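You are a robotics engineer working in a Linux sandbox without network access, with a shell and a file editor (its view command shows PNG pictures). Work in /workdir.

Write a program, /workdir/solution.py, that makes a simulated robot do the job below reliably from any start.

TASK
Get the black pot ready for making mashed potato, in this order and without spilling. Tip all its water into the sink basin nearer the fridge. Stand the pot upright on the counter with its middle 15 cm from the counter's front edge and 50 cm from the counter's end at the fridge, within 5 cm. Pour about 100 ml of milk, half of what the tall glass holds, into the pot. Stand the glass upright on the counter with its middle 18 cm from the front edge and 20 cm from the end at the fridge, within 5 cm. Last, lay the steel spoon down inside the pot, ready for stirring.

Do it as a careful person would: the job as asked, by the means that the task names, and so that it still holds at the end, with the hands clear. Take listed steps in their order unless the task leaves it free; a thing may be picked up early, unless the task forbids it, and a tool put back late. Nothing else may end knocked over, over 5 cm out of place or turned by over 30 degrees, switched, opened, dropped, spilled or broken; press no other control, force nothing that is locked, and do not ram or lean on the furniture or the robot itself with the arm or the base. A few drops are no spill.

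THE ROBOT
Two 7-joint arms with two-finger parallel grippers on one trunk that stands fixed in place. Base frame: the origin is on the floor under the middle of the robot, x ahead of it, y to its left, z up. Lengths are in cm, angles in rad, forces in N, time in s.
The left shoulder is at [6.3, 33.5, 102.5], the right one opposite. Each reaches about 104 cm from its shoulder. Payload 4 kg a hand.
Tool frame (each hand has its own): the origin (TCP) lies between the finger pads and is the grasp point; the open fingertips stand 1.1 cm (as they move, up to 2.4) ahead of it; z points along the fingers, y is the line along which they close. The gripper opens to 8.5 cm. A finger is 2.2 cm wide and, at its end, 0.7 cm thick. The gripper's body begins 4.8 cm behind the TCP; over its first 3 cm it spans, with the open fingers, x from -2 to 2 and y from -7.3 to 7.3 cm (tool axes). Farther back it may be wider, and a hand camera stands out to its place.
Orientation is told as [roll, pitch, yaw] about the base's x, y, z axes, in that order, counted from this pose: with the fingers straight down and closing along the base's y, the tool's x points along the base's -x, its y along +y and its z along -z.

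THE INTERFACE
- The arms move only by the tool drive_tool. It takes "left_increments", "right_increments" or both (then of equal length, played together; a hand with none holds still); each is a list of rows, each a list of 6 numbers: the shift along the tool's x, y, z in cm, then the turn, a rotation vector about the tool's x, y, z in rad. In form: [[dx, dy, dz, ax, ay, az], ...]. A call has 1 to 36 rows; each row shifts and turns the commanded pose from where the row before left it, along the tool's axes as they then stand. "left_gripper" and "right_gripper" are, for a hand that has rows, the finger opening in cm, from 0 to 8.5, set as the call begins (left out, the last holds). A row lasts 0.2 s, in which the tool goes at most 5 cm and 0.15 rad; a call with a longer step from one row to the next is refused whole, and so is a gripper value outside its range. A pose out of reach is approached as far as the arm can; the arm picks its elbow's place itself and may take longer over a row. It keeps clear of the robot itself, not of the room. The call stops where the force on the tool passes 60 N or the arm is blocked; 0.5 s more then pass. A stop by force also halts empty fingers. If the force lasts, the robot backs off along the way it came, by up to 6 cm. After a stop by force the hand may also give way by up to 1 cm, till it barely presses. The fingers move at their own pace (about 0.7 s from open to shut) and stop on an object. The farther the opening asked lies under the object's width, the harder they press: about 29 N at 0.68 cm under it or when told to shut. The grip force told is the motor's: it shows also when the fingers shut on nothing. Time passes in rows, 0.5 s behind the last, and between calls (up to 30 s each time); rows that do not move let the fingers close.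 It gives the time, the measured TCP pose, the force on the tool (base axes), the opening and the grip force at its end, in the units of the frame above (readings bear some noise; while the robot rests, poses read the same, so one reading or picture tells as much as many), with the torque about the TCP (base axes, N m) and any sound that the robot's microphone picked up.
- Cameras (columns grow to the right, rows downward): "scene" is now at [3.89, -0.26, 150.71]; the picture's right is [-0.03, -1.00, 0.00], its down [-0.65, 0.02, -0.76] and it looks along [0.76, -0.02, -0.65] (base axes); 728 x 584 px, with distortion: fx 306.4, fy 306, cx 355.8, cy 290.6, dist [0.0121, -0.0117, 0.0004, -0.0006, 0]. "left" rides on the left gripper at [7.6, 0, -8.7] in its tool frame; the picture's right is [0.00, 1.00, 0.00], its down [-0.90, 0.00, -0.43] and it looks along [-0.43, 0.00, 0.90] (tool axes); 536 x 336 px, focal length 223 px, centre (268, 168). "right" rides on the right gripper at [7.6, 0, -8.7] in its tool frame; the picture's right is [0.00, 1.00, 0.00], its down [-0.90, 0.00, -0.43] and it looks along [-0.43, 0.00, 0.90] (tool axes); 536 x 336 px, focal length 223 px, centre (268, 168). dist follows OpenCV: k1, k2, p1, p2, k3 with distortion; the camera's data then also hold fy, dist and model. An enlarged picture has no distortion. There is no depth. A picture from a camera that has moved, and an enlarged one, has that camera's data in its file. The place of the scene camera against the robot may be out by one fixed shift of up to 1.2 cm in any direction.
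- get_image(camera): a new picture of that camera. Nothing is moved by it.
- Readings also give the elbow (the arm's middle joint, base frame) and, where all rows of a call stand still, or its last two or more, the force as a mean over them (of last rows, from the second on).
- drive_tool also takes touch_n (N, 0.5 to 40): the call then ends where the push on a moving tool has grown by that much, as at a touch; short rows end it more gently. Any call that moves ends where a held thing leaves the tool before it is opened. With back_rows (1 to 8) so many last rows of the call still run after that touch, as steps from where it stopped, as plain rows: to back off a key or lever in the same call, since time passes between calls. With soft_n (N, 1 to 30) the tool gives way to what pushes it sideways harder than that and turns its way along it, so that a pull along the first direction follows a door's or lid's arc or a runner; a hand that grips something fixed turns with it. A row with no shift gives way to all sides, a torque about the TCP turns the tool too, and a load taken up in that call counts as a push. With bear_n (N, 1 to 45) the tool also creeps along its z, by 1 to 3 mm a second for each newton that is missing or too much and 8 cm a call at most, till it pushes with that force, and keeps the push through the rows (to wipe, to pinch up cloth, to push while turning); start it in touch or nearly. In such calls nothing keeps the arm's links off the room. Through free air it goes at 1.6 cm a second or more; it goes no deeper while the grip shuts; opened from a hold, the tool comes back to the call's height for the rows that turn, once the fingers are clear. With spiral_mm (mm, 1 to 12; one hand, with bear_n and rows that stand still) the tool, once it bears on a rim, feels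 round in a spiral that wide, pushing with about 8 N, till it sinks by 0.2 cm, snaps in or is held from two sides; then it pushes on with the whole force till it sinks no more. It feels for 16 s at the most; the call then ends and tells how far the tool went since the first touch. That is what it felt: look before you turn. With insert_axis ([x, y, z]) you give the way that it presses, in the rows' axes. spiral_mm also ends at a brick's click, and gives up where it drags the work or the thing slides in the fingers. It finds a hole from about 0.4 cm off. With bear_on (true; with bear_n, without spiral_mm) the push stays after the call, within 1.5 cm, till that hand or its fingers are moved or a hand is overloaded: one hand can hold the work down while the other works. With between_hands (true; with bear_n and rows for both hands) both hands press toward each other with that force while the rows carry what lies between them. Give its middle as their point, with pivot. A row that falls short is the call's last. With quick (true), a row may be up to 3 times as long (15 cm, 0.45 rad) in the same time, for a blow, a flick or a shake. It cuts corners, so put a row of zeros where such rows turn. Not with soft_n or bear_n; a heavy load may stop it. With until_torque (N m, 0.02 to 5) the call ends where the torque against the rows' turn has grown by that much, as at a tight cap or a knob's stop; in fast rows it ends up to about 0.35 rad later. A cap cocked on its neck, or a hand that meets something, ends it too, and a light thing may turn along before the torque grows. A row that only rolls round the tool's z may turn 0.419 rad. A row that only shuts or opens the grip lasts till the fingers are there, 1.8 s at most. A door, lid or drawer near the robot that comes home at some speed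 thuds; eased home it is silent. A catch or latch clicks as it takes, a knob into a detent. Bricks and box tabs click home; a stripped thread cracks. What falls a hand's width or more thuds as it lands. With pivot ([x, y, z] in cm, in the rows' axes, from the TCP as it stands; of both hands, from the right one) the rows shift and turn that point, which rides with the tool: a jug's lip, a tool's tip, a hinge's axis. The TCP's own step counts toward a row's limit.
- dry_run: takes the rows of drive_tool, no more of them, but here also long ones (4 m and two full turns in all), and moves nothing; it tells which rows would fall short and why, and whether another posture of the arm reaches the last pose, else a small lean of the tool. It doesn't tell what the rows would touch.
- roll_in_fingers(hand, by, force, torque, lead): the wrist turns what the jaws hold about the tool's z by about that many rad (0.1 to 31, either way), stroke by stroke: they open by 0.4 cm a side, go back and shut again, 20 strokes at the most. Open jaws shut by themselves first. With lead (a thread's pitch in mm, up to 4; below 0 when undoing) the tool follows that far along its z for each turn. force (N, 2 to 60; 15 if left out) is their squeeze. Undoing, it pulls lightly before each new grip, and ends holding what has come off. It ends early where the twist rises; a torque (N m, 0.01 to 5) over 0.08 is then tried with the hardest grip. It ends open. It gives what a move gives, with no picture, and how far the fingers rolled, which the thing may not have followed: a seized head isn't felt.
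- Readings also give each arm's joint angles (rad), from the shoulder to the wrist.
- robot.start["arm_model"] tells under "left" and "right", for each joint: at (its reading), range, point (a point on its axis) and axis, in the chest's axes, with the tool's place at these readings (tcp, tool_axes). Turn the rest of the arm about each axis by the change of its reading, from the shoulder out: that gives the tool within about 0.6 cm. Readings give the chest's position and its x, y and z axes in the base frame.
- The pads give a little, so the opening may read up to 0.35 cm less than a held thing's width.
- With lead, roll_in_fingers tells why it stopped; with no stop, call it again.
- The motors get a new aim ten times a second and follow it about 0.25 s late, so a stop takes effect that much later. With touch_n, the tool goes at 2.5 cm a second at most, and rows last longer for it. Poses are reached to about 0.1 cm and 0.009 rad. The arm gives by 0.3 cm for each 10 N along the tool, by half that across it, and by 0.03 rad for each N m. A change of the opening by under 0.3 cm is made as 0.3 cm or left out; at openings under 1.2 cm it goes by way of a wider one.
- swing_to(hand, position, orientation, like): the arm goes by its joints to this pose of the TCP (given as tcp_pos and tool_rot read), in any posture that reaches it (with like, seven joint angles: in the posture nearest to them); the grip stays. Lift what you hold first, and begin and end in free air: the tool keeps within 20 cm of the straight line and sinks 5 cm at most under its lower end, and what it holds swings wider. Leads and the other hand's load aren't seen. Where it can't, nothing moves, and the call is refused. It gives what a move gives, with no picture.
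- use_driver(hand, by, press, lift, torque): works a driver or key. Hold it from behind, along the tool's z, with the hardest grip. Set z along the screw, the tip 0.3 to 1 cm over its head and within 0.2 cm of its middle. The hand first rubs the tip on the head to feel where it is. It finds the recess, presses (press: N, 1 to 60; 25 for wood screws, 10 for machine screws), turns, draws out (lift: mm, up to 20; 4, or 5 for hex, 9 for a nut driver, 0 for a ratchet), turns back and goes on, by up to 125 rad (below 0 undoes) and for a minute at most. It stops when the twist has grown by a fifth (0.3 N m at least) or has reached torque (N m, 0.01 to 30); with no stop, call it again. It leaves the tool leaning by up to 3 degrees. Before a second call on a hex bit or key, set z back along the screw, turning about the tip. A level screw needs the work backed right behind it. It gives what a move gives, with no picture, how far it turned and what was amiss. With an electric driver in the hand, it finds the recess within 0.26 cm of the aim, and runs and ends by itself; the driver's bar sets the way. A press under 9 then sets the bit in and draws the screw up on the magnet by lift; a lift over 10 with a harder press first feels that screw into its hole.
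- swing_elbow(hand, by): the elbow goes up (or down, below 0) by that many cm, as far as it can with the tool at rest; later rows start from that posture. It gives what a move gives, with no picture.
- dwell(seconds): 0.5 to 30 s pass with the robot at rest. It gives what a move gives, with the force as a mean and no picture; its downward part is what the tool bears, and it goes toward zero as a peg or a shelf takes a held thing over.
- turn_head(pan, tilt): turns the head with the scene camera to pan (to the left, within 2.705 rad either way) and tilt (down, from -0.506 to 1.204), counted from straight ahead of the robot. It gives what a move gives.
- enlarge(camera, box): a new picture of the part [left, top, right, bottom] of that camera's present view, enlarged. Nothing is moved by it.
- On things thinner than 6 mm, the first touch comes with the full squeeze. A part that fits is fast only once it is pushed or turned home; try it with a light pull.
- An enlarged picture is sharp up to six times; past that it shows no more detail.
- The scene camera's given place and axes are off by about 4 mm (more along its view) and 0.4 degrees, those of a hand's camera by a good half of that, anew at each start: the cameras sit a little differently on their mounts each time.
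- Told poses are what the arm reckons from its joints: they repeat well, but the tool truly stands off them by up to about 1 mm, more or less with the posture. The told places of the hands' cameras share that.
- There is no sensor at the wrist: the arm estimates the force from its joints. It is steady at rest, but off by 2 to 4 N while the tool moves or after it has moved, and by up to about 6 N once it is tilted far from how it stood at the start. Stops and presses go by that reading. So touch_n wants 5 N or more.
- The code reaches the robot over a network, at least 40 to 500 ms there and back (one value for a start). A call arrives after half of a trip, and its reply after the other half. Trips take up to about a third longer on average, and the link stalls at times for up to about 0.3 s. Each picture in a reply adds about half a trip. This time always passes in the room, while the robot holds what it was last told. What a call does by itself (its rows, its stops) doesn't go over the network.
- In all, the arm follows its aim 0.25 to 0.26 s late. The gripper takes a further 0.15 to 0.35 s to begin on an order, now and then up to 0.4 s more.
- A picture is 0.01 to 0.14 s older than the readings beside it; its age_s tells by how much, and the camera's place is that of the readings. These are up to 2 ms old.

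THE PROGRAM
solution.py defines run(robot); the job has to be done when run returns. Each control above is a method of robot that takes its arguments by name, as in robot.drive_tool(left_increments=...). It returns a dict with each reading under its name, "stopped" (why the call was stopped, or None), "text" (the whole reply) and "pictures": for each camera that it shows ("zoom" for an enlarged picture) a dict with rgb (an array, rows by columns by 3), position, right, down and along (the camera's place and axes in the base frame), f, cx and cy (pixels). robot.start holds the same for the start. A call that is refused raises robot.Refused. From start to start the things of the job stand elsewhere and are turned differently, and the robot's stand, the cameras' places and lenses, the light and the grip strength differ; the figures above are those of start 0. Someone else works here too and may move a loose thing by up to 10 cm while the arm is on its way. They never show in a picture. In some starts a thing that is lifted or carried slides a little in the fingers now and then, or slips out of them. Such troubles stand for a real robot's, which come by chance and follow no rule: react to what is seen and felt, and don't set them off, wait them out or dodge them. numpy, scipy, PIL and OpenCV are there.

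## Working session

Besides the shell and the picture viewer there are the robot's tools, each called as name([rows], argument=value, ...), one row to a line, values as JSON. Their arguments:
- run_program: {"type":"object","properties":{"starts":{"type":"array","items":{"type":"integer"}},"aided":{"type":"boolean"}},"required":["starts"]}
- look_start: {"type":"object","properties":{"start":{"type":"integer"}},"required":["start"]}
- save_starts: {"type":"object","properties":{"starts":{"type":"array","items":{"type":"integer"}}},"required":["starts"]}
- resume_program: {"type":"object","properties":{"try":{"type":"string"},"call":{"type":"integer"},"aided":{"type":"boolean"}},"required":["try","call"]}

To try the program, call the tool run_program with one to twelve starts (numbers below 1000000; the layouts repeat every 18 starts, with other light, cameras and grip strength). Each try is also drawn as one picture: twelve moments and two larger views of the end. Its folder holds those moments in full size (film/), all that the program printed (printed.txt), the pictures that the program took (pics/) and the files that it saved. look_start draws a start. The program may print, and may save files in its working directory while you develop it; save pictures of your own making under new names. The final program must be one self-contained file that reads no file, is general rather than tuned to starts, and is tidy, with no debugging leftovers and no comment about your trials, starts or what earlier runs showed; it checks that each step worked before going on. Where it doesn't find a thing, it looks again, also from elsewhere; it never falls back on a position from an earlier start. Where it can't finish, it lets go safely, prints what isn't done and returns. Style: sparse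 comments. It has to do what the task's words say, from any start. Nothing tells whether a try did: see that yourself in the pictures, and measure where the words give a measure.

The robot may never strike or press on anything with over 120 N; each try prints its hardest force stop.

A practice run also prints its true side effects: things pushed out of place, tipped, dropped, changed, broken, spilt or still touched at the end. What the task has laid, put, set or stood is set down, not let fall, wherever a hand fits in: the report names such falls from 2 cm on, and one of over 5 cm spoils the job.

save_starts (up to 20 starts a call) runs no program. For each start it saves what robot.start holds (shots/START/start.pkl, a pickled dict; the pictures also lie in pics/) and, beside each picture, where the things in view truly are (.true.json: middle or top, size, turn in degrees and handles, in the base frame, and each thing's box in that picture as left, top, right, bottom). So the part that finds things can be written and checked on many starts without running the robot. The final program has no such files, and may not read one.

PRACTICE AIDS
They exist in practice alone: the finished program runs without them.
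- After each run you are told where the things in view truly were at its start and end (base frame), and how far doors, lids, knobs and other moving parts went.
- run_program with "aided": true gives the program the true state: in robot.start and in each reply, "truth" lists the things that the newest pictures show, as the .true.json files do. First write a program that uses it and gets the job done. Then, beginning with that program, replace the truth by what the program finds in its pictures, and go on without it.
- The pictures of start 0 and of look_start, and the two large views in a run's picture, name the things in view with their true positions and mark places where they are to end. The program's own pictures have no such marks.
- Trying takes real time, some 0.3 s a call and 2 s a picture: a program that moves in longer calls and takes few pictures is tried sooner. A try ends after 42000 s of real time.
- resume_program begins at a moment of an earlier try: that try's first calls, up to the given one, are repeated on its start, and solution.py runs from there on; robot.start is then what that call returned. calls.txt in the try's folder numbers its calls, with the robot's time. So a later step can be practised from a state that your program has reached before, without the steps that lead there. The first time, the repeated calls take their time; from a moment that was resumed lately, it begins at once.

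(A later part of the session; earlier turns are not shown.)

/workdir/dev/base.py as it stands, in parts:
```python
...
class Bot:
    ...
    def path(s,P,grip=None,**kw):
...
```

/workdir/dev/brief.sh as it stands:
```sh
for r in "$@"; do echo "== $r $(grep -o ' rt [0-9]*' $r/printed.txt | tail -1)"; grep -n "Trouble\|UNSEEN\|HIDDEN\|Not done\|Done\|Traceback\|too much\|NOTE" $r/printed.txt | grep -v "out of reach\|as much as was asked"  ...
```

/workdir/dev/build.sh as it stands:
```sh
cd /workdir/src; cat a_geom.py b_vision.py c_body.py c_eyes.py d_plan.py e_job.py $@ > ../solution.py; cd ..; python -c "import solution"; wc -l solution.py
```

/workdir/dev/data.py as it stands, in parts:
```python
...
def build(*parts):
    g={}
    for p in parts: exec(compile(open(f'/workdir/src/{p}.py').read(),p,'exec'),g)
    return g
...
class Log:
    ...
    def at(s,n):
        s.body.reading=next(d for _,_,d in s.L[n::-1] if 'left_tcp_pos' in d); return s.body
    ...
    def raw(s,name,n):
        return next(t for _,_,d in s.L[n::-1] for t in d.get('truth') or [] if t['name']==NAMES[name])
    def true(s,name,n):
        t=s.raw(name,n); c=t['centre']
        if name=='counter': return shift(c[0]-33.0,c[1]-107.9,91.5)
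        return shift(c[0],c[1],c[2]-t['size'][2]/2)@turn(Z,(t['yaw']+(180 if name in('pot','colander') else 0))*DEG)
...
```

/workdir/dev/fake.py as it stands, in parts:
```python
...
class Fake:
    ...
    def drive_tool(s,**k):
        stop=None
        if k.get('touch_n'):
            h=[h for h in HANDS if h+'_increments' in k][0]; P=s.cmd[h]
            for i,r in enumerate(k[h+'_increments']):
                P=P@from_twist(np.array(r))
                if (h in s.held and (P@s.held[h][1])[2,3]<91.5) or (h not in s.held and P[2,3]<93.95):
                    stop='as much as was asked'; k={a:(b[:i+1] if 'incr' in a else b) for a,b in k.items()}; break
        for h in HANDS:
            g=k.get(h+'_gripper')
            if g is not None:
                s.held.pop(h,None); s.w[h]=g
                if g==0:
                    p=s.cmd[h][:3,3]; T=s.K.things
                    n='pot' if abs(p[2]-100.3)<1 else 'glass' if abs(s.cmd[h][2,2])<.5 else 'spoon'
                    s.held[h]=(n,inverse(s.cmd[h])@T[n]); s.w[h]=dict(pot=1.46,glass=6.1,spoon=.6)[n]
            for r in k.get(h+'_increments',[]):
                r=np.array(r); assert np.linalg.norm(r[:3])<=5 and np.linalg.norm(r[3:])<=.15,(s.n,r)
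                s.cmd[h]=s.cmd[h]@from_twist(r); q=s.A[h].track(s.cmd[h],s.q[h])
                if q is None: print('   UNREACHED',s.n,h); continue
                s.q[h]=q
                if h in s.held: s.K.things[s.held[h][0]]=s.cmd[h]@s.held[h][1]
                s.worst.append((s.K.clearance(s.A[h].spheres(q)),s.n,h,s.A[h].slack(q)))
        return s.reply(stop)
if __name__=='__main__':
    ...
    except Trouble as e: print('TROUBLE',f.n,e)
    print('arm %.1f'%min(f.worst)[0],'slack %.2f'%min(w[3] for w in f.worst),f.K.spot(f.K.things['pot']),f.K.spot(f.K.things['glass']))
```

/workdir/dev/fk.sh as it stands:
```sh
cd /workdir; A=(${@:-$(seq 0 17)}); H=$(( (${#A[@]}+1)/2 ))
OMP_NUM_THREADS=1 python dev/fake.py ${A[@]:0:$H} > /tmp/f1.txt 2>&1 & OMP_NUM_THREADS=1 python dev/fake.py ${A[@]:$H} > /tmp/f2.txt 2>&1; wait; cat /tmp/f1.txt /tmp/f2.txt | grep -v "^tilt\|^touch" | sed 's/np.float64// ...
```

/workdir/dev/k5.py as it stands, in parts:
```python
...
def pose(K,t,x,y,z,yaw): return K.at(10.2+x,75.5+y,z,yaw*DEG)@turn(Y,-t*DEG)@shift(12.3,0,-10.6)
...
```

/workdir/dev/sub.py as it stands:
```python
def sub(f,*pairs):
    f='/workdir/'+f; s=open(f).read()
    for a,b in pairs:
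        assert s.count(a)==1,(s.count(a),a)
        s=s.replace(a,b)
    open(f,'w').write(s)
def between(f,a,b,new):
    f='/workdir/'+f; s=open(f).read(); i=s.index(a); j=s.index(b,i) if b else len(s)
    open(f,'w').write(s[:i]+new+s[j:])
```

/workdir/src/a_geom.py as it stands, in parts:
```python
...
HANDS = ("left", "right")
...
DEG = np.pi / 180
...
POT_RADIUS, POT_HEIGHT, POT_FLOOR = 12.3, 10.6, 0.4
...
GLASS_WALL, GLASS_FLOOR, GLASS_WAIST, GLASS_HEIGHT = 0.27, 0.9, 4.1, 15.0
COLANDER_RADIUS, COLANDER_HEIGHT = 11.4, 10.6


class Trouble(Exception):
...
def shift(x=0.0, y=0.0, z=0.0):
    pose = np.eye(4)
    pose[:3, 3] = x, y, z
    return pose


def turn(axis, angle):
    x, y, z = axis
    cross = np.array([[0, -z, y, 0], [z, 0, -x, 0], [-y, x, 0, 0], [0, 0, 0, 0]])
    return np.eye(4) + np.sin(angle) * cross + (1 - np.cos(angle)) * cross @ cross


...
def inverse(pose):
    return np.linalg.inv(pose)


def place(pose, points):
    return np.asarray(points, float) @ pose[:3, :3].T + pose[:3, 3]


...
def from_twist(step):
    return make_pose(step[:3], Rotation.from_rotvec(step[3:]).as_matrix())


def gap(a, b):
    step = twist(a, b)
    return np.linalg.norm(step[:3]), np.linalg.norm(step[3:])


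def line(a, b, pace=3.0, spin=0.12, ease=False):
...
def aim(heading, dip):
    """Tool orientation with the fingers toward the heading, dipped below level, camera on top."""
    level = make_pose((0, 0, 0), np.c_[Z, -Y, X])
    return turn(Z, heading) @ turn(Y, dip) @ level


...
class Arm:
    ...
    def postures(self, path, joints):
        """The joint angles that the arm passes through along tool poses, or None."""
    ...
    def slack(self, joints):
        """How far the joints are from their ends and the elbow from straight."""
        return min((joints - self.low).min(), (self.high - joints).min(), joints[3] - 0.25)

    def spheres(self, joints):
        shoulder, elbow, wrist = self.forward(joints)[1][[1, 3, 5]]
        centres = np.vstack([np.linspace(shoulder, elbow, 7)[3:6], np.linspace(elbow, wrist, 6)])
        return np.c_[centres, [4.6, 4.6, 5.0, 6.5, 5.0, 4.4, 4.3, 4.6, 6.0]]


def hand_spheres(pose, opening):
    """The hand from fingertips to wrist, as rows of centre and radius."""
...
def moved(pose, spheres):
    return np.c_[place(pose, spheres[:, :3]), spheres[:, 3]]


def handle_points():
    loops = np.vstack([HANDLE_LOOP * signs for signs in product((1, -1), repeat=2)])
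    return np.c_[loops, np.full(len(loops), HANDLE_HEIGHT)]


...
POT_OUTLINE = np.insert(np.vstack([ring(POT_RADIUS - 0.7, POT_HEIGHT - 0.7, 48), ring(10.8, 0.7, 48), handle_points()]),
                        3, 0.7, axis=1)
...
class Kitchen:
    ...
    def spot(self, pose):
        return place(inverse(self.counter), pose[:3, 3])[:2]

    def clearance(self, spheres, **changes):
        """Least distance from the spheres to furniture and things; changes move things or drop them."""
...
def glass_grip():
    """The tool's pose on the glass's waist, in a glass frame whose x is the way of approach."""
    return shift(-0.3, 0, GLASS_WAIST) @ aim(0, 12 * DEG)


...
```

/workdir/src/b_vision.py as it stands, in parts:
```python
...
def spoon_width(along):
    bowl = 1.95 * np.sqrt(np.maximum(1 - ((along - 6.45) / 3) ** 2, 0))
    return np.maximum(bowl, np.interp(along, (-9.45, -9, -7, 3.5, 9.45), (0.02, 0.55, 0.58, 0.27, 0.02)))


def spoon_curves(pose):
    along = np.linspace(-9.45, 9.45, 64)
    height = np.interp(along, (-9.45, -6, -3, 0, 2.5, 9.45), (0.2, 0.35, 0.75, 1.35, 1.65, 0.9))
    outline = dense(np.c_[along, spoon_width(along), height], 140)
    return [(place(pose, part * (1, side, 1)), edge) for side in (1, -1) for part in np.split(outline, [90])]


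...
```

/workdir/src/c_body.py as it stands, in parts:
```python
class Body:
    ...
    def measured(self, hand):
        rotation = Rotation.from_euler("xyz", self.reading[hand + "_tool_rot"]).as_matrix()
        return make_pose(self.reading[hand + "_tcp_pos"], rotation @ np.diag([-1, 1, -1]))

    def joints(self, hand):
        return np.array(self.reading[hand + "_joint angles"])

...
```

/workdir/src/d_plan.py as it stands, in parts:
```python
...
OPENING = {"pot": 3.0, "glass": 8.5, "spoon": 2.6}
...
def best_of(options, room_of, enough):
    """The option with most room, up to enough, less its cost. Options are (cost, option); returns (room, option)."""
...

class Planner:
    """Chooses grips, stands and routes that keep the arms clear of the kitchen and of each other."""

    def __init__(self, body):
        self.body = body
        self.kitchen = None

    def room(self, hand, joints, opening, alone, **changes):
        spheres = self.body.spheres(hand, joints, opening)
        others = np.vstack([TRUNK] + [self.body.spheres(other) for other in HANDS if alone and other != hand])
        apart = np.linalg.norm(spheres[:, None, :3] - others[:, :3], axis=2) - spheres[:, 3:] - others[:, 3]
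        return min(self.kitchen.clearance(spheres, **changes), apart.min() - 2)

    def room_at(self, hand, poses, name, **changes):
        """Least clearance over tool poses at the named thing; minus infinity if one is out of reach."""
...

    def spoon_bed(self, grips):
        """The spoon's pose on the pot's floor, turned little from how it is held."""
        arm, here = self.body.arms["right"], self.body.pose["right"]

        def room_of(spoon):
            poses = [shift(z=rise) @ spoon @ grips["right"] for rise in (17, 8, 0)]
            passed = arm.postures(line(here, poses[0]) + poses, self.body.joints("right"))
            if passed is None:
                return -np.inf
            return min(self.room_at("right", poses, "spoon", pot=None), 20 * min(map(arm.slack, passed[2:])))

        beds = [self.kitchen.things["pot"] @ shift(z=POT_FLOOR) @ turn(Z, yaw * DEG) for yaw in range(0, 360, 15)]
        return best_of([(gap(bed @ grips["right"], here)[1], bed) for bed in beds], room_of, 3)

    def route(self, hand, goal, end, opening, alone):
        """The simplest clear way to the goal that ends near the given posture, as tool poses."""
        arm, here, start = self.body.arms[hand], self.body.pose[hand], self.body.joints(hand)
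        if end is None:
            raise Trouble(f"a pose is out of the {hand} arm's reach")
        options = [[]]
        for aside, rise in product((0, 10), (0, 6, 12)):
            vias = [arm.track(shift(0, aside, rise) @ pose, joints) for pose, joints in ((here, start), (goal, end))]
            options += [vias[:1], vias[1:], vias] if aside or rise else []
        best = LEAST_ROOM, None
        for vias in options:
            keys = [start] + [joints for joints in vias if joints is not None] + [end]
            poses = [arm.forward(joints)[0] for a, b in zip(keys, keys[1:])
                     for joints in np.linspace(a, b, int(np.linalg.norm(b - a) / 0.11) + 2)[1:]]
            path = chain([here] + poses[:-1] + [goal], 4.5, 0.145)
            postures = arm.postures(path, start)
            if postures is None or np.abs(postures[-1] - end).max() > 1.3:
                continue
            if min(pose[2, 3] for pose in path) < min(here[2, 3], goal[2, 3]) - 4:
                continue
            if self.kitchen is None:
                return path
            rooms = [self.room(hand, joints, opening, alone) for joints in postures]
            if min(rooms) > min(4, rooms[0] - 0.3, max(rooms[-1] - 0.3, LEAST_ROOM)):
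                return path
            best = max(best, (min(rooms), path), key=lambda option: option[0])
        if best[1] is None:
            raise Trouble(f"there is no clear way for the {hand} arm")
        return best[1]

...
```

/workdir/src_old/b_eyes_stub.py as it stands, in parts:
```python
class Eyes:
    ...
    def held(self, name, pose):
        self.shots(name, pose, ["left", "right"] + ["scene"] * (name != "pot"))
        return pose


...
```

```bash
cd /workdir; cat > /tmp/a.py <<'E'
import sys; sys.path.insert(0,'dev')
from sub import *
sub('src/a_geom.py',
('aim(0, 12 * DEG)','aim(0, 16 * DEG)'),
('''def handle_points():''','''def apart(spheres, others):
    return (np.linalg.norm(spheres[:, None, :3] - others[:, :3], axis=2) - spheres[:, 3:] - others[:, 3]).min()


def handle_points():'''),
('COLANDER_RADIUS, COLANDER_HEIGHT = 11.4, 10.6\n','COLANDER_RADIUS, COLANDER_HEIGHT = 11.4, 10.6\nSPOON_REACH = 9.45\n'))
sub('src/b_vision.py',
('(-9.45, -9, -7, 3.5, 9.45)','(-SPOON_REACH, -9, -7, 3.5, SPOON_REACH)'),
('np.linspace(-9.45, 9.45, 64)','np.linspace(-SPOON_REACH, SPOON_REACH, 64)'),
('(-9.45, -6, -3, 0, 2.5, 9.45)','(-SPOON_REACH, -6, -3, 0, 2.5, SPOON_REACH)'))
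sub('src/d_plan.py',
('''        apart = np.linalg.norm(spheres[:, None, :3] - others[:, :3], axis=2) - spheres[:, 3:] - others[:, 3]
        return min(self.kitchen.clearance(spheres, **changes), apart.min() - 2)
''','''        return min(self.kitchen.clearance(spheres, **changes), apart(spheres, others) - 2)
'''))
between('src/d_plan.py','    def spoon_bed(','    def route(','''    def spoon_bed(self, grips):
        """The spoon's pose on the pot's floor: nearly flat, turned little, and with the hand off the rim."""
        arm, here, pot = self.body.arms["right"], self.body.pose["right"], self.kitchen.things["pot"]

        def room_of(spoon):
            poses = [shift(z=rise) @ spoon @ grips["right"] for rise in (17, 8, 0)]
            hand = np.vstack([hand_spheres(pose, OPENING["spoon"]) for pose in line(*poses[1:], 2)])
            room = apart(hand, moved(pot, POT_OUTLINE))
            passed = room > 1 and arm.postures(line(here, poses[0]) + poses, self.body.joints("right"))
            if not passed:
                return -np.inf
            return min(room, self.room_at("right", poses, "spoon", pot=None), 20 * min(map(arm.slack, passed[2:])))

        fingers, options = grips["right"][:3, 2], []
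        for yaw, share in product(range(0, 360, 15), (0, 0.2, 0.4, 0.6)):
            tilt = from_twist(np.r_[0, 0, 0, share * np.cross(Z, fingers)])
            rise = SPOON_REACH * abs(tilt[2, 0])
            bed = pot @ turn(Z, yaw * DEG) @ shift(*fingers[:2] * (1.4, 5), POT_FLOOR + rise) @ tilt
            options.append((gap(bed @ grips["right"], here)[1] + 0.7 * rise, bed))
        return best_of(options, room_of, 2.5)

''')
sub('dev/fake.py',
('''s.n,h,s.A[h].slack(q)))
''','''s.n,h,s.A[h].slack(q),
                    apart(np.vstack([hand_spheres(s.cmd[h],s.w[h]),s.A[h].spheres(q)]),moved(s.K.things['pot'],POT_OUTLINE)) if h in s.held and s.held[h][0]!='pot' else 9))
'''),
('''f.K.spot(f.K.things['pot']),f.K''','''"rim %.1f %.1f"%tuple(min(w[4] for w in f.worst if w[2]==h) for h in HANDS),f.K.spot(f.K.things['pot']),f.K'''))
E
python /tmp/a.py; time bash dev/fk.sh; bash dev/fk.sh 1:spoon:2.6:7.8 1:spoon:1 0:spoon:2 4:spoon:3
```

```text
layout 0|hap 3.3|paip 2.5 (2s)| sw l 0.42| sw r 0.40|ahag 2.5| sw l 2.45|gaip 2.8| sw l 2.45|has 2.8|hop 2.6|Done.|arm 3.3 slack 0.19 rim 1.0 2.4 [13.4 51.3] [18. 20.]|
layout 1|hap 3.3|paip 2.6 (1s)|ahag 2.6| sw l 2.46|gaip 3.5| sw l 2.45|has 3.5|hop 2.2|Trouble while trying to lay the spoon in the pot: the spoon did not come to rest on the pot's floor|has 3.5|hop 2.2|Trouble while trying to lay the spoon in the pot: the spoon did not come to rest on the pot's floor|Not done: lay the spoon in the pot; clear the hands and check the result|arm 3.4 slack 0.17 rim 1.0 1.7 [13.4 50. ] [18. 20.]|
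layout 2|hap 3.3|paip 2.4 (2s)| sw l 0.44|ahag 2.4| sw l 2.45|gaip 3.7| sw l 2.46|has 3.7|hop 1.7|Done.|arm 4.4 slack 0.14 rim 1.0 2.4 [13.4 51.3] [18. 20.]|
layout 3|hap 2.1|paip 1.3 (4s)| sw r 0.76|ahag 1.3| sw l 2.61|gaip 2.5| sw l 2.44|has 2.5|hop 2.5|Done.|arm 2.8 slack 0.18 rim 1.0 2.3 [13.4 50. ] [18. 20.]|
layout 4|hap 3.3|paip 2.7|ahag 2.7| sw l 2.55|gaip 2.3| sw l 2.46|has 2.8|hop 3.3|Done.|arm 4.1 slack 0.10 rim 0.9 3.1 [13.4 50. ] [18. 20.]|
layout 5| sw r 0.46|hap 3.3|paip 3.4 (1s)|ahag 3.7| sw l 2.49|gaip 2.8| sw l 2.45|has 2.8|hop 2.5|Done.|arm 4.4 slack 0.18 rim 1.0 2.3 [13.4 50. ] [18. 20.]|
layout 6|hap 3.3|paip 0.2|ahag 4.1| sw r 2.59|tsga 2.7 (1s)| sw r 2.41|ahag 1.8| sw l 2.57|gaip 2.3| sw l 2.46|has 2.8|hop 1.1 (1s)|Done.|arm 3.1 slack 0.08 rim 1.0 0.8 [13.4 50. ] [18. 20.]|
layout 7|hap 3.3|paip 2.6|ahag 2.9| sw l 2.49|gaip 2.2| sw l 2.46|has 2.2|hop 2.5|Done.|arm 2.2 slack 0.16 rim 1.0 2.3 [13.4 50. ] [18. 20.]|
layout 8|hap 3.3|paip 1.2 (3s)|ahag 1.2| sw l 2.50|gaip 3.2| sw l 2.45|has 3.2|hop 2.8|Done.|arm 4.4 slack 0.18 rim 1.0 3.2 [13.4 52.6] [18. 20.]|
layout 9|hap 3.3|paip 2.5|ahag 2.5| sw l 2.56|gaip 2.8| sw l 2.46|has 2.8|hop 2.5|Done.|arm 3.5 slack 0.18 rim 0.9 2.3 [13.4 50. ] [18. 20.]|
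layout 10|hap 3.3|paip 4.3|ahag 4.9| sw l 2.46|gaip 2.9| sw l 2.45|has 2.9|hop 1.2 (1s)|Done.|arm 3.6 slack 0.14 rim 0.9 0.8 [13.4 50. ] [18. 20.]|
layout 11|hap 3.3|paip 2.5 (2s)|ahag 2.7| sw l 2.52|gaip 3.0| sw l 2.46|has 3.0|hop 3.4|Done.|arm 4.4 slack 0.18 rim 1.0 3.2 [13.4 51.3] [18. 20.]|
layout 12|hap 3.3|paip 2.7 (2s)| sw l 0.42| sw r 0.40|ahag 2.7| sw l 2.45|gaip 3.5| sw l 2.45|has 3.5|hop 2.5|Done.|arm 4.4 slack 0.08 rim 1.0 2.3 [13.4 51.3] [18. 20.]|
layout 13|hap 3.3|paip 2.6 (2s)| sw l 0.43| sw r 0.56|ahag 2.6| sw l 2.45|gaip 3.0| sw l 2.45|has 3.9|hop 2.5|Done.|arm 4.4 slack 0.18 rim 1.0 2.3 [13.4 51.3] [18. 20.]|
layout 14| sw r 0.59|hap 3.3|paip 2.4 (3s)|ahag 3.1| sw l 2.43|gaip 2.6 (4s)| sw l 2.45|has 2.6 (2s)|hop 2.6|Trouble while trying to lay the spoon in the pot: the spoon did not come to rest on the pot's floor|has 2.6 (2s)|hop 2.6|Trouble while trying to lay the spoon in the pot: the spoon did not come to rest on the pot's floor|Not done: lay the spoon in the pot; clear the hands and check the result|arm 3.9 slack 0.16 rim 1.0 2.3 [13.4 52.6] [16.2 20. ]|
layout 15|hap 2.9|paip 1.5 (4s)|ahag 1.9| sw l 2.41|gaip 2.0| sw l 2.44|has 2.0 (1s)|hop 2.5|Done.|arm 1.8 slack 0.19 rim 1.0 3.0 [13.4 52.6] [18. 20.]|
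layout 16|hap 3.3|paip 2.5|ahag 2.5| sw l 2.58|gaip 3.1| sw l 2.46|has 3.1|hop 1.3|Trouble while trying to lay the spoon in the pot: the spoon did not come to rest on the pot's floor|has 3.1|hop 1.3|Trouble while trying to lay the spoon in the pot: the spoon did not come to rest on the pot's floor|Not done: lay the spoon in the pot; clear the hands and check the result|arm 4.4 slack 0.13 rim 1.0 0.4 [13.4 50. ] [18. 20.]|
layout 17|hap 3.3|paip 4.2|ahag 4.2| sw l 2.54|gaip 3.5| sw l 2.46|has 3.7|hop 2.5|Done.|arm 4.4 slack 0.15 rim 1.0 2.3 [13.4 50. ] [18. 20.]|
layout 1:spoon:2.6:7.8|hap 3.3|paip 2.6 (1s)|ahag 2.6| sw l 2.46|gaip 3.5| sw l 2.45|has 3.5|Trouble while trying to lay the spoon in the pot: the spoon is not where it was seen before|ahag 3.9 (2s)| sw l 2.45|gaip 1.8 (6s)| sw l 2.45|has 1.8 (1s)|hop 2.8|Trouble while trying to lay the spoon in the pot: the spoon did not come to rest on the pot's floor|Not done: lay the spoon in the pot; clear the hands and check the result|arm 2.3 slack 0.17 rim 1.0 2.3 [13.4 50. ] [18. 21.8]|
layout 1:spoon:1|hap 3.3|paip 2.6 (1s)|ahag 2.6| sw l 2.46|gaip 3.5| sw l 2.45|has 3.5|[6.6 2.6] [24.1 8.2] -163|Trouble while trying to lay the spoon in the pot: the spoon is not where it was seen before|has 2.1|hop 2.6|Done.|arm 2.5 slack 0.17 rim 1.0 2.4 [13.4 50. ] [18. 20.]|
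layout 0:spoon:2|hap 3.3|paip 2.5 (2s)| sw l 0.42| sw r 0.40|ahag 2.5| sw l 2.45|gaip 2.8| sw l 2.45|has 2.8|[-2.8 4.8] [15.8 10.8] -157|Trouble while trying to lay the spoon in the pot: the spoon is not where it was seen before|has 2.0 (1s)|hop 3.0|Done.|arm 2.0 slack 0.19 rim 1.0 2.9 [13.4 51.3] [18. 20.]|
layout 4:spoon:3|hap 3.3|paip 2.7|ahag 2.7| sw l 2.55|gaip 2.3| sw l 2.46|has 2.8|[-0.4 4.5] [23.3 12.4] 0|Trouble while trying to lay the spoon in the pot: the spoon is not where it was seen before|has 0.8 (1s)|hop 1.2 (1s)|Done.|arm 1.5 slack 0.10 rim 0.9 0.8 [13.4 50. ] [18. 20.]|
real	0m45.739s
user	1m24.941s
sys	0m0.219s
```

```bash
cd /workdir; cat > /tmp/t.py <<'E'
import sys; sys.path.insert(0,'dev')
from data import *
for run in sorted(glob.glob('runs/010_*')+glob.glob('runs/008_*')):
    l=Log(run[5:]); 
    for n,(name,kw,d) in enumerate(l.L):
        if name=='drive_tool' and d['stopped'] and kw.get('touch_n') and 'left_increments' not in kw and d['right_gripper_width']<1.1:
            b=l.at(n); P=b.measured('right'); pot=l.true('pot',n); sp=np.vstack([hand_spheres(P,.7),b.arms['right'].spheres(b.joints('right'))]); O=moved(pot,POT_OUTLINE)
            ds=[apart(s[None],O) for s in sp]; k=np.argmin(ds)
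            print(run[5:],'room %.1f'%ds[k],'sphere',place(inverse(P),sp[k,:3]),'tool x,y dips',np.arcsin(P[2,:2])/DEG,'spoon z',l.raw('spoon',n)['centre'][2],'pot moved %.2f'%np.linalg.norm(l.true('pot',n+3)[:3,3]-l.true('pot',n-3)[:3,3]))
E
python /tmp/t.py
```

```text
008_start10 room -0.6 sphere [  8.2  -0.  -10.1] tool x,y dips [-9.8 -0. ] spoon z 93.1 pot moved 0.00
008_start11 room 3.7 sphere [  8.2  -0.  -10.1] tool x,y dips [10.31  0.68] spoon z 92.9 pot moved 0.00
008_start12 room 2.5 sphere [  8.2   0.  -10.1] tool x,y dips [0.11 0.11] spoon z 92.8 pot moved 0.00
008_start13 room 2.3 sphere [  8.2   0.  -10.1] tool x,y dips [-0.11  6.99] spoon z 92.8 pot moved 0.00
008_start14 room 2.8 sphere [-3.5 -0.  -9.5] tool x,y dips [19.88  7.16] spoon z 92.8 pot moved 0.00
008_start15 room 3.4 sphere [ 0.    5.06 -6.54] tool x,y dips [ 9.91 -7.11] spoon z 92.8 pot moved 0.00
008_start16 room 0.9 sphere [  8.2   0.  -10.1] tool x,y dips [-0.11 13.92] spoon z 92.8 pot moved 0.00
008_start7 room 2.5 sphere [  8.2   0.  -10.1] tool x,y dips [ 0.11 -7.28] spoon z 92.8 pot moved 0.00
008_start8 room 3.9 sphere [  8.2  -0.  -10.1] tool x,y dips [10.31 -0.  ] spoon z 92.8 pot moved 0.00
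008_start9 room 2.5 sphere [  8.2   0.  -10.1] tool x,y dips [ 0.   -0.23] spoon z 92.8 pot moved 0.00
010_start25 room 2.8 sphere [  8.2   0.  -10.1] tool x,y dips [-0.11 -6.99] spoon z 92.8 pot moved 0.00
010_start27 room 2.5 sphere [  8.2   0.  -10.1] tool x,y dips [0.17 0.11] spoon z 92.8 pot moved 0.00
010_start36 room 2.6 sphere [  8.2  -0.  -10.1] tool x,y dips [-0.17 -0.23] spoon z 92.8 pot moved 0.00
010_start37 room -0.3 sphere [-3.5  0.  -9.5] tool x,y dips [29.28  0.25] spoon z 94.4 pot moved 0.10
010_start38 room 0.4 sphere [-3.5  0.  -9.5] tool x,y dips [ 19.48 -13.92] spoon z 92.8 pot moved 0.00
010_start39 room 2.5 sphere [  8.2  -0.  -10.1] tool x,y dips [-0.11  7.1 ] spoon z 92.8 pot moved 0.00
010_start40 room -0.7 sphere [  8.2   0.  -10.1] tool x,y dips [ -8.88 -14.04] spoon z 92.9 pot moved 0.00
010_start41 room 2.0 sphere [  8.2   0.  -10.1] tool x,y dips [ 0.   13.69] spoon z 92.8 pot moved 0.00
010_start42 room 1.1 sphere [  8.2   0.  -10.1] tool x,y dips [-0.11  6.88] spoon z 92.8 pot moved 0.00
010_start44 room 0.7 sphere [  8.2   0.  -10.1] tool x,y dips [-0.11 -6.59] spoon z 92.8 pot moved 0.00
010_start50 room 2.8 sphere [-3.5 -0.  -9.5] tool x,y dips [20.11  6.94] spoon z 92.8 pot moved 0.00
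010_start51 room 1.1 sphere [-3.5  0.  -9.5] tool x,y dips [30.08 -0.1 ] spoon z 92.8 pot moved 0.00
```

```bash
cd /workdir; cat > /tmp/a.py <<'E'
import sys; sys.path.insert(0,'dev')
from sub import *
between('src/d_plan.py','    def spoon_bed(','    def route(','''    def spoon_bed(self, grips):
        """The spoon's pose on the pot's floor, turned little from how it is held."""
        arm, here = self.body.arms["right"], self.body.pose["right"]

        def room_of(spoon):
            poses = [shift(z=rise) @ spoon @ grips["right"] for rise in (17, 8, 0)]
            passed = arm.postures(line(here, poses[0]) + poses, self.body.joints("right"))
            if passed is None:
                return -np.inf
            return min(self.room_at("right", poses, "spoon", pot=None), 20 * min(map(arm.slack, passed[2:])))

        lie = spoon_lie(grips["right"])
        beds = [self.kitchen.things["pot"] @ turn(Z, yaw * DEG) @ lie for yaw in range(0, 360, 15)]
        return best_of([(gap(bed @ grips["right"], here)[1], bed) for bed in beds], room_of, 3)

''')
sub('src/d_plan.py',('''class Planner:''','''def spoon_lie(grip):
    """The spoon's pose in the pot's frame, as flat and central as the hand allows without meeting the rim."""
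    def off_rim(lie):
        tools = [shift(z=rise) @ lie @ grip for rise in (0, 2, 4)]
        return min(apart(hand_spheres(tool, OPENING["spoon"]), POT_OUTLINE) for tool in tools)

    options = []
    for along, across, share in product((-0.8, 0, 0.8), (-2.5, 0, 2.5), np.linspace(0, 1, 11)):
        tilt = from_twist(np.r_[0, 0, 0, share * np.cross(Z, grip[:3, 2])])
        rise = SPOON_REACH * abs(tilt[2, 0])
        options.append((0.5 * rise + 0.2 * (share + abs(along)) + 0.1 * abs(across),
                        shift(along, across, POT_FLOOR + rise) @ tilt))
    return best_of(options, off_rim, 1.3)[1]


class Planner:'''))
sub('dev/fake.py',('(P@s.held[h][1])[2,3]<91.5)',"place(P@s.held[h][1],[[9.45,0,0],[-9.45,0,0]] if s.held[h][0]=='spoon' else [[0,0,0]])[:,2].min()<91.5)"))
E
python /tmp/a.py; cat > /tmp/t.py <<'E'
import sys,time; sys.path.insert(0,'dev')
from data import build
globals().update(build('a_geom','b_vision','c_body','c_eyes','d_plan'))
for pitch in range(-20,31,10):
    row=[]
    for roll,along in product((0,14,28),(-1.5,1.5)):
        grip = turn(X, roll * DEG) @ aim(0, (90 - pitch) * DEG) @ shift(z=-2.4); tips = hand_spheres(grip, OPENING["spoon"]); grip = shift(along, 0, 0.1 - (tips[:, 2] - tips[:, 3]).min()) @ grip
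        t=time.time(); L=spoon_lie(grip); row.append('%4.1f %4.1f rise %.1f room %.1f'%(*L[:2,3],L[2,3]-.4,apart(hand_spheres(L@grip,2.6),POT_OUTLINE)))
    print(pitch,' | '.join(row),'%.2f'%(time.time()-t))
E
python /tmp/t.py; bash dev/fk.sh 1 6 10 14 16 1:spoon:2.6:7.8 4:spoon:3 | sed 's/.*|has/has/'
```

```text
-20  0.0  0.0 rise 1.6 room 1.3 |  0.0  0.0 rise 1.9 room 1.4 | -0.8  0.0 rise 1.3 room 1.3 |  0.0  0.0 rise 1.9 room 1.7 |  0.0  0.0 rise 1.6 room 1.5 |  0.0  0.0 rise 1.9 room 1.9 0.02
-10 -0.8  0.0 rise 0.2 room 1.4 |  0.0  0.0 rise 1.1 room 1.4 |  0.0  0.0 rise 0.5 room 1.4 |  0.0  0.0 rise 1.0 room 1.3 |  0.0  0.0 rise 0.7 room 1.5 |  0.0  0.0 rise 1.0 room 1.5 0.01
0  0.0  0.0 rise 0.0 room 2.9 | -0.8  0.0 rise 0.0 room 1.2 |  0.0  0.0 rise 0.0 room 2.2 | -0.8  0.0 rise 0.0 room 1.4 |  0.0  0.0 rise 0.0 room 1.7 |  0.0  0.0 rise 0.0 room 1.3 0.01
10  0.0  0.0 rise 0.0 room 2.3 |  0.0  0.0 rise 0.0 room 3.2 |  0.0  0.0 rise 0.0 room 1.7 |  0.0  0.0 rise 0.0 room 2.3 |  0.0  2.5 rise 0.0 room 1.7 |  0.0  2.5 rise 0.0 room 2.0 0.01
20  0.8  0.0 rise 0.3 room 1.6 |  0.0  0.0 rise 0.0 room 3.2 |  0.8  0.0 rise 0.3 room 1.3 |  0.0  0.0 rise 0.0 room 2.3 |  0.8  2.5 rise 0.3 room 1.3 |  0.0  2.5 rise 0.0 room 2.8 0.01
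30  0.8  0.0 rise 1.4 room 1.6 |  0.0  0.0 rise 0.0 room 1.5 |  0.8  0.0 rise 1.4 room 1.7 |  0.0  0.0 rise 0.0 room 1.3 |  0.8  2.5 rise 1.4 room 1.7 |  0.8  2.5 rise 0.0 room 1.6 0.01

has 3.5|hop 2.9|Done.|arm 4.1 slack 0.15 rim 1.0 1.1 [13.4 50. ] [18. 20.]|
has 2.8|hop 2.0|Done.|arm 3.1 slack 0.08 rim 1.0 1.4 [13.4 50. ] [18. 20.]|
has 2.9|hop 2.7|Done.|arm 3.6 slack 0.16 rim 0.9 1.2 [13.4 50. ] [18. 20.]|
has 2.6 (2s)|hop 3.0|Done.|arm 3.9 slack 0.17 rim 1.0 1.0 [13.4 52.6] [16.2 20. ]|
has 3.1|hop 2.8|Done.|arm 4.4 slack 0.18 rim 1.0 1.3 [13.4 50. ] [18. 20.]|
has 1.8 (1s)|hop 6.5|Done.|arm 2.3 slack 0.17 rim 1.0 1.0 [13.4 50. ] [18. 21.8]|
has 0.8 (2s)|hop 3.4|Done.|arm 1.5 slack 0.10 rim 0.9 0.8 [13.4 50. ] [18. 20.]|
```

```bash
cd /workdir; sed -i 's/    print(" " \* 1500 + "\\n" \* 1500 + "end")/    print(" " * 2200 + "end")/' src/z_log.py; tail -2 src/z_log.py; bash dev/build.sh z_log.py
```

```text
    with open("log.pkl", "wb") as f: pickle.dump(r.log, f)
    print(" " * 2200 + "end")
1433 solution.py
```

run_program(starts=[60,28,29,68], aided=true)

```text
start 60: the program ran to its end; ended at 287 s after 195 calls; force stops 0; side effects: none; picture: runs/011_start60/film.png
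truly, at the start (base frame, cm): black pot middle [55.6, 4.5, 96.8], turned -163.0 degrees; far sink bowl middle [74.3, 41.8, 83.0], turned 180.0 degrees; sink counter middle [75.1, 54.9, 94.6], turned 180.0 degrees; tall glass middle [67.7, -37.1, 99.0], turned 73.0 degrees; counter beside the fridge top [62.0, -31.0, 91.5], turned 180.0 degrees; spoon middle [47.4, -39.2, 92.4], turned 71.0 degrees
truly, at the end (base frame, cm): black pot middle [55.7, -2.6, 96.8], turned -180.0 degrees; far sink bowl middle [74.3, 41.8, 83.0], turned 180.0 degrees; sink counter middle [75.1, 54.9, 94.6], turned 180.0 degrees; tall glass middle [60.7, -32.7, 99.0], turned 109.0 degrees; counter beside the fridge top [62.0, -31.0, 91.5], turned 180.0 degrees; spoon middle [55.4, -3.3, 92.8], turned 75.0 degrees; pink dishcloth middle [46.7, 54.7, 92.8], its own corners [[50.3, 59.4, 92.2], [49.8, 59.7, 92.6], [48.4, 61.2, 92.6], [50.3, 59.6, 93.7]], 28% lying open
truly, parts that move: dishwasher power button slides from 0 (shut) to 2 (open) mm: -0 at the start, -0 to -0 on the way, -0 at the end; dishwasher program dial turns from 0 (shut) to 240 (open) degrees: 0 at the start, 0 to 0 on the way, 0 at the end; dishwasher start button slides from 0 (shut) to 2 (open) mm: -0 at the start, -0 to -0 on the way, -0 at the end; tap spout turns from -60 (shut) to 60 (open) degrees: 14 at the start, 14 to 14 on the way, 14 at the end; tap lever turns from 0 (shut) to 70 (open) degrees: 0 at the start, 0 to 0 on the way, 0 at the end; soap pump slides from 0 (shut) to 13 (open) mm: -0 at the start, -0 to -0 on the way, -0 at the end
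5, 221, 466, 382]
SEEN pot  3 a 0.48 [55.84 -2.02 96.8 ] yaw 3.6 tilt 0.0 moved 0.20 
193 enlarge left [319, 8, 427, 76]
194 enlarge right [227, 83, 358, 165]
195 enlarge scene [436, 245, 538, 326]
SEEN glass  3 a 0.81 [ 60.7  -32.25  99.  ] yaw -23.9 tilt 0.0 moved 0.04 level 5.73 110 ml
Done.
                                                                                                                                                                                                                                                                                                                                                                                                                                                                                                                                                                                                                                                                                                                                                                                                                                                                                                                                                                                                                                                                                                                                                                                                                                                                                                                                                                                                                                                                                                                                                                                                                                                                                                                                                                                                                                                                                                                                                                                                                                                                                                                                                                                        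                                                                                                end

start 28: the program ran to its end; ended at 435 s after 382 calls; force stops 0; side effects: none; picture: runs/011_start28/film.png
truly, at the start (base frame, cm): black pot middle [55.6, 4.5, 96.8], turned -163.0 degrees; far sink bowl middle [74.3, 41.8, 83.0], turned 180.0 degrees; sink counter middle [75.1, 54.9, 94.6], turned 180.0 degrees; tall glass middle [51.0, -30.1, 99.0], turned 45.0 degrees; counter beside the fridge top [62.0, -31.0, 91.5], turned 180.0 degrees; spoon middle [57.9, -47.8, 92.4], turned 13.0 degrees; dishwasher program dial middle [44.5, -15.0, 79.5], turned to 0.0 degrees (shut 0.0, open 240.0)
truly, at the end (base frame, cm): black pot middle [55.4, -3.2, 96.8], turned -169.0 degrees; far sink bowl middle [74.3, 41.8, 83.0], turned 180.0 degrees; sink counter middle [75.1, 54.9, 94.6], turned 180.0 degrees; tall glass middle [60.4, -33.0, 99.0], turned 62.0 degrees; counter beside the fridge top [62.0, -31.0, 91.5], turned 180.0 degrees; spoon middle [58.3, -40.8, 92.4], turned -11.0 degrees; pink dishcloth middle [46.7, 54.7, 92.8], its own corners [[50.3, 59.4, 92.2], [49.8, 59.7, 92.6], [48.4, 61.2, 92.6], [50.3, 59.6, 93.7]], 28% lying open
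truly, parts that move: dishwasher program dial turns from 0 (shut) to 240 (open) degrees: 0 at the start, 0 to 0 on the way, 0 at the end; dishwasher power button slides from 0 (shut) to 2 (open) mm: -0 at the start, -0 to -0 on the way, -0 at the end; dishwasher start button slides from 0 (shut) to 2 (open) mm: -0 at the start, -0 to -0 on the way, -0 at the end; tap spout turns from -60 (shut) to 60 (open) degrees: 14 at the start, 14 to 14 on the way, 14 at the end; tap lever turns from 0 (shut) to 70 (open) degrees: 0 at the start, 0 to 0 on the way, 0 at the end; soap pump slides from 0 (shut) to 13 (open) mm: -0 at the start, -0 to -0 on the way, -0 at the end
 trying to lay the spoon in the pot: the spoon is not where it was seen before
382 drive_tool t 434.6 rt 11906 10 
      r [30.13, -37.1, 132.7] F [0.5, -1.6, -3.4] w 8.51 0.0 q [-0.31, -0.52, 0.36, 1.61, -0.54, 1.51, 0.9]
Not done: lay the spoon in the pot; clear the hands and check the result
                                                                                                                                                                                                                                                                                                                                                                                                                                                                                                                                                                                                                                                                                                                                                                                                                                                                                                                                                                                                                                                                                                                                                                                                                                                                                                                                                                                                                                                                                    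                                                                                                                                                                                                                                                                                                                                                                                                                                                                                                                                                                                                                                                                                                                                                                                                    end

start 29: the program ran to its end; ended at 237 s after 177 calls; force stops 0; side effects: none; picture: runs/011_start29/film.png
truly, at the start (base frame, cm): black pot middle [50.6, 4.5, 96.8], turned -163.0 degrees; far sink bowl middle [69.3, 41.8, 83.0], turned 180.0 degrees; sink counter middle [70.1, 54.9, 94.6], turned 180.0 degrees; tall glass middle [41.9, -23.3, 99.0], turned -111.0 degrees; counter beside the fridge top [57.0, -31.0, 91.5], turned 180.0 degrees; spoon middle [57.2, -47.2, 92.4], turned -36.0 degrees; dishwasher program dial middle [39.5, -15.0, 79.5], turned to 0.0 degrees (shut 0.0, open 240.0)
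truly, at the end (base frame, cm): black pot middle [50.5, -1.6, 96.8], turned -174.0 degrees; far sink bowl middle [69.3, 41.8, 83.0], turned 180.0 degrees; sink counter middle [70.1, 54.9, 94.6], turned 180.0 degrees; tall glass middle [55.5, -32.8, 99.0], turned -94.0 degrees; counter beside the fridge top [57.0, -31.0, 91.5], turned 180.0 degrees; spoon middle [50.2, -1.6, 92.8], turned -39.0 degrees; pink dishcloth middle [41.7, 54.7, 92.8], its own corners [[45.3, 59.4, 92.2], [44.8, 59.7, 92.6], [43.4, 61.2, 92.6], [45.3, 59.6, 93.7]], 28% lying open
truly, parts that move: dishwasher program dial turns from 0 (shut) to 240 (open) degrees: 0 at the start, 0 to 0 on the way, 0 at the end; dishwasher power button slides from 0 (shut) to 2 (open) mm: -0 at the start, -0 to -0 on the way, -0 at the end; dishwasher start button slides from 0 (shut) to 2 (open) mm: -0 at the start, -0 to -0 on the way, -0 at the end; tap spout turns from -60 (shut) to 60 (open) degrees: 14 at the start, 14 to 14 on the way, 14 at the end; tap lever turns from 0 (shut) to 70 (open) degrees: 0 at the start, 0 to 0 on the way, 0 at the end; soap pump slides from 0 (shut) to 13 (open) mm: -0 at the start, -0 to -0 on the way, -0 at the end
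32.74] F [1.0, 0.4, -2.5] w 8.51 0.1 q [-0.12, -0.56, 0.39, 1.61, -0.42, 1.45, 0.77]
175 enlarge left [333, 16, 444, 86]
176 enlarge right [220, 97, 356, 182]
177 enlarge scene [440, 261, 545, 344]
SEEN glass  3 a 0.77 [ 55.63 -32.59  99.  ] yaw -19.9 tilt 0.0 moved 0.02 level 5.76 111 ml
Done.
                                                                                                                                                                                                                                                                                                                                                                                                                                                                                                                                                                                                                                                                                                                                                                                                                                                                                                                                                                                                                                                                                                                                                                                                                                                                                                                                                                                                                                                                                                                                                                                                                                                                                                                                                                                                                                                                                                                                                                                                                                                                                                                                                                                        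                                                                                                end

start 68: the program ran to its end; ended at 237 s after 162 calls; force stops 0; side effects: none; picture: runs/011_start68/film.png
truly, at the start (base frame, cm): black pot middle [50.6, 4.5, 96.8], turned -163.0 degrees; far sink bowl middle [69.3, 41.8, 83.0], turned 180.0 degrees; sink counter middle [70.1, 54.9, 94.6], turned 180.0 degrees; tall glass middle [50.5, -26.2, 99.0], turned 22.0 degrees; spoon middle [67.0, -34.3, 92.4], turned 86.0 degrees; dishwasher program dial middle [39.5, -15.0, 79.5], turned to 0.0 degrees (shut 0.0, open 240.0)
truly, at the end (base frame, cm): black pot middle [50.5, -0.6, 96.8], turned -162.0 degrees; far sink bowl middle [69.3, 41.8, 83.0], turned 180.0 degrees; sink counter middle [70.1, 54.9, 94.6], turned 180.0 degrees; tall glass middle [53.6, -33.0, 99.0], turned 21.0 degrees; counter beside the fridge top [57.0, -31.0, 91.5], turned 180.0 degrees; spoon middle [50.2, -1.1, 92.8], turned 79.0 degrees; pink dishcloth middle [41.7, 54.7, 92.8], its own corners [[45.3, 59.4, 92.2], [44.8, 59.7, 92.6], [43.4, 61.2, 92.6], [45.3, 59.6, 93.7]], 28% lying open
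truly, parts that move: dishwasher program dial turns from 0 (shut) to 240 (open) degrees: 0 at the start, 0 to 0 on the way, 0 at the end; dishwasher power button slides from 0 (shut) to 2 (open) mm: -0 at the start, -0 to -0 on the way, -0 at the end; dishwasher start button slides from 0 (shut) to 2 (open) mm: -0 at the start, -0 to -0 on the way, -0 at the end; tap spout turns from -60 (shut) to 60 (open) degrees: 14 at the start, 14 to 14 on the way, 14 at the end; tap lever turns from 0 (shut) to 70 (open) degrees: 0 at the start, 0 to 0 on the way, 0 at the end; soap pump slides from 0 (shut) to 13 (open) mm: -0 at the start, -0 to -0 on the way, -0 at the end
233, 459, 405]
SEEN pot  3 a 0.59 [50.56 -0.66 96.8 ] yaw 18.3 tilt 0.0 moved 0.48 
160 enlarge left [339, 19, 452, 90]
161 enlarge right [218, 104, 356, 190]
162 enlarge scene [442, 263, 551, 351]
SEEN glass  3 a 0.77 [ 53.69 -33.    99.  ] yaw -20.0 tilt 0.0 moved 0.02 level 5.81 113 ml
Done.
                                                                                                                                                                                                                                                                                                                                                                                                                                                                                                                                                                                                                                                                                                                                                                                                                                                                                                                                                                                                                                                                                                                                                                                                                                                                                                                                                                                                                                                                                    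                                                                                                                                                                                                                                                                                                                                                                                                                                                                                                                                                                                                                                                                                                                                                                                                    end
```

```bash
cd /workdir; bash dev/brief.sh runs/011_start{60,29,68}; for r in runs/011_*; do echo == $r; grep "SEEN glass held\|TRUE tall glass.* [67][0-9]$" $r/printed.txt | cut -c1-130; grep "SEEN pot" $r/printed.txt | awk '{printf "%s ", ($3=="held")? "h"$6 : $5} END {print ""}'; done; grep -n "SEEN spoon\|TRUE spoon\|Trouble\|ROOM\|HIDDEN" runs/011_start28/printed.txt | cut -c1-120
```

```text
== runs/011_start60  rt 4616
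114:UNSEEN glass  1 a 0.44 [ 68.17 -36.74  99.  ] yaw 0.0 tilt 0.0 moved 0.31 level 7.66 184 ml
120:UNSEEN glass  1 a 0.45 [ 63.34 -33.85  99.  ] yaw 0.0 tilt 0.0 moved 0.17 level 4.91 87 ml
121:HIDDEN glass
381:Done.
== runs/011_start29  rt 5041
304:UNSEEN pot  3 a 0.27 [50.42 -1.58 96.8 ] yaw 9.1 tilt 0.0 moved 0.38 
311:UNSEEN pot  3 a 0.11 [50.46 -4.96 96.8 ] yaw -59.8 tilt 0.0 moved 1.54 
315:UNSEEN pot  3 a 0.06 [53.99 -5.46 96.8 ] yaw 77.7 tilt 0.0 moved 0.29 
328:Done.
== runs/011_start68  rt 4843
315:Done.
== runs/011_start28
SEEN glass held 3 a 0.78 [ 50.86 -30.08 112.11] yaw -28.0 tilt 0.3 moved 0.20 level 8.09 204 ml
   TRUE tall glass [56.5, -2.3, 105.7] 35.0 63
   TRUE tall glass [56.4, -2.1, 104.6] 17.0 78
SEEN glass held 3 a 0.80 [ 56.2   -3.33 112.54] yaw -5.0 tilt 1.0 moved 0.69 level 5.20 95 ml
SEEN glass held 3 a 0.75 [ 60.38 -33.06 101.77] yaw -11.9 tilt 0.3 moved 0.31 level 5.40 101 ml
0.74 0.73 0.67 0.74 h0.43 h0.61 h0.50 0.71 0.71 0.58 0.62 0.23 0.07 0.06 0.15 0.07 0.03 0.24 0.06 0.07 0.16 0.08 0.07 0.22 0.07 0.07 0.17 0.07 0.02 0.45 0.22 0.09 0.06 0.36 0.22 0.08 0.09 0.15 0.07 0.03 0.44 0.22 0.08 0.09 0.16 0.11 0.04 0.45 
== runs/011_start29
SEEN glass held 3 a 0.90 [ 42.18 -23.26 111.93] yaw -36.0 tilt 0.5 moved 0.23 level 8.05 202 ml
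   TRUE tall glass [51.5, 0.2, 105.6] -87.0 63
   TRUE tall glass [51.5, 0.3, 104.7] -79.0 77
SEEN glass held 3 a 0.87 [ 51.27  -1.28 112.05] yaw -5.0 tilt 0.7 moved 0.40 level 5.74 111 ml
SEEN glass held 3 a 0.77 [ 55.45 -32.88 101.84] yaw -19.9 tilt 0.2 moved 0.21 level 5.75 111 ml
0.74 0.74 0.63 0.68 h0.42 h0.63 h0.42 0.70 0.66 0.77 0.51 0.39 0.37 0.27 0.11 0.06 0.59 
== runs/011_start60
SEEN glass held 3 a 0.86 [ 67.32 -29.58 101.88] yaw 28.1 tilt 0.9 moved 0.35 level 7.99 199 ml
SEEN glass held 3 a 0.75 [ 67.12 -29.58 112.02] yaw -4.0 tilt 0.5 moved 0.32 level 8.03 202 ml
   TRUE tall glass [57.0, -0.7, 105.6] 138.0 62
   TRUE tall glass [56.9, -0.4, 104.5] 154.0 77
   TRUE tall glass [56.9, -0.4, 104.6] 154.0 77
SEEN glass held 3 a 0.84 [ 56.48  -2.02 112.19] yaw -5.0 tilt 0.5 moved 0.27 level 5.63 107 ml
SEEN glass held 3 a 0.78 [ 60.4  -32.52 101.76] yaw -23.9 tilt 0.5 moved 0.32 level 5.85 114 ml
0.76 0.76 0.68 0.73 h0.45 h0.68 h0.50 0.74 0.70 0.78 0.59 0.47 0.45 0.48 
== runs/011_start68
SEEN glass held 3 a 0.78 [ 50.56 -26.51 112.21] yaw -20.0 tilt 0.5 moved 0.30 level 8.06 203 ml
   TRUE tall glass [51.7, 0.9, 105.6] 9.0 63
   TRUE tall glass [51.7, 1.0, 104.6] 2.0 77
SEEN glass held 3 a 0.83 [ 51.66  -0.6  112.09] yaw -5.0 tilt 0.7 moved 0.22 level 5.57 106 ml
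SEEN glass held 3 a 0.75 [ 53.62 -33.19 101.9 ] yaw -20.0 tilt 0.2 moved 0.13 level 5.83 114 ml
0.74 0.74 0.68 0.72 h0.42 h0.68 h0.43 0.73 0.74 0.82 0.51 0.57 0.59 0.59 
3:   TRUE spoon [57.9, -47.8, 92.4] 13.0 0
31:SEEN spoon  3 a 0.54 [ 57.74 -47.68  92.4 ] yaw 12.6 tilt 0.0 moved 0.08 
47:ROOM for the hands at the pot 3.2
111:ROOM for the pot at its place 4.4
146:SEEN spoon  3 a 0.52 [ 57.76 -47.65  92.4 ] yaw 12.6 tilt 0.0 moved 0.04 
151:ROOM for a hand at the glass 4.7
207:ROOM for the glass at its place 3.0
270:Trouble while trying to lay the spoon in the pot: there is no clear way for the right arm
305:Trouble while trying to lay the spoon in the pot: there is no clear way for the right arm
353:SEEN spoon  3 a 0.48 [ 57.58 -47.78  92.4 ] yaw 12.5 tilt 0.0 moved 0.25 
354:ROOM for the hand at the spoon 3.2
360:SEEN spoon  3 a 0.52 [ 57.63 -47.76  92.4 ] yaw 12.7 tilt 0.0 moved 0.09 
365:   TRUE spoon [58.2, -40.4, 92.4] 13.0 14
369:UNSEEN spoon  3 a 0.15 [ 57.3  -48.87  92.4 ] yaw 15.9 tilt 0.0 moved 1.60 
370:Trouble while trying to lay the spoon in the pot: the spoon is not where it was seen before
403:UNSEEN spoon  3 a 0.14 [ 57.56 -48.6   92.4 ] yaw 15.8 tilt 0.0 moved 1.27 
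410:SEEN spoon  3 a 0.43 [ 58.15 -40.2   92.4 ] yaw 16.6 tilt 0.0 moved 0.52 
411:ROOM for the hand at the spoon 2.1
417:SEEN spoon  3 a 0.50 [ 58.1  -40.35  92.4 ] yaw 15.5 tilt 0.0 moved 0.31 
425:SEEN spoon  3 a 0.59 [ 58.4 -40.4  92.4] yaw 14.2 tilt 0.0 moved 0.48 
435:   TRUE spoon [58.2, -41.0, 93.1] 3.0 80
436:Trouble while trying to lay the spoon in the pot: the spoon is not held
439:   TRUE spoon [58.3, -40.8, 92.4] -11.0 14
489:UNSEEN spoon  3 a 0.25 [ 59.09 -39.63  92.4 ] yaw 11.8 tilt 0.0 moved 1.38 
496:UNSEEN spoon  3 a 0.29 [ 40.39 -14.56  92.4 ] yaw 99.3 tilt 0.0 moved 0.35 
500:UNSEEN spoon  3 a 0.22 [40.85 -5.56 92.4 ] yaw 99.6 tilt 0.0 moved 0.70 
506:UNSEEN spoon  3 a 0.30 [ 58.55 -40.45  92.4 ] yaw 11.4 tilt 0.0 moved 0.56 
512:UNSEEN spoon  2 a 0.22 [ 46.45 -10.1   92.4 ] yaw 97.7 tilt 0.0 moved 0.49 
516:UNSEEN spoon  3 a 0.38 [ 58.37 -40.57  92.4 ] yaw -8.3 tilt 0.0 moved 0.87 
522:UNSEEN spoon  3 a 0.27 [ 58.65 -40.22  92.4 ] yaw 8.6 tilt 0.0 moved 1.10 
529:SEEN spoon  3 a 0.44 [ 57.67 -40.52  92.4 ] yaw -8.7 tilt 0.0 moved 0.13 
534:ROOM for the hand at the spoon 2.1
540:UNSEEN spoon  3 a 0.33 [ 57.95 -40.58  92.4 ] yaw -9.6 tilt 0.0 moved 0.42 
541:Trouble while trying to lay the spoon in the pot: the spoon is not where it was seen before
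589:UNSEEN spoon  3 a 0.40 [ 57.99 -40.69  92.4 ] yaw -9.2 tilt 0.0 moved 0.45 
596:SEEN spoon  3 a 0.43 [ 58.06 -40.71  92.4 ] yaw -9.2 tilt 0.0 moved 0.14 
597:ROOM for the hand at the spoon 2.0
603:UNSEEN spoon  3 a 0.37 [ 57.98 -40.64  92.4 ] yaw -9.7 tilt 0.0 moved 0.18 
604:Trouble while trying to lay the spoon in the pot: the spoon is not where it was seen before
```

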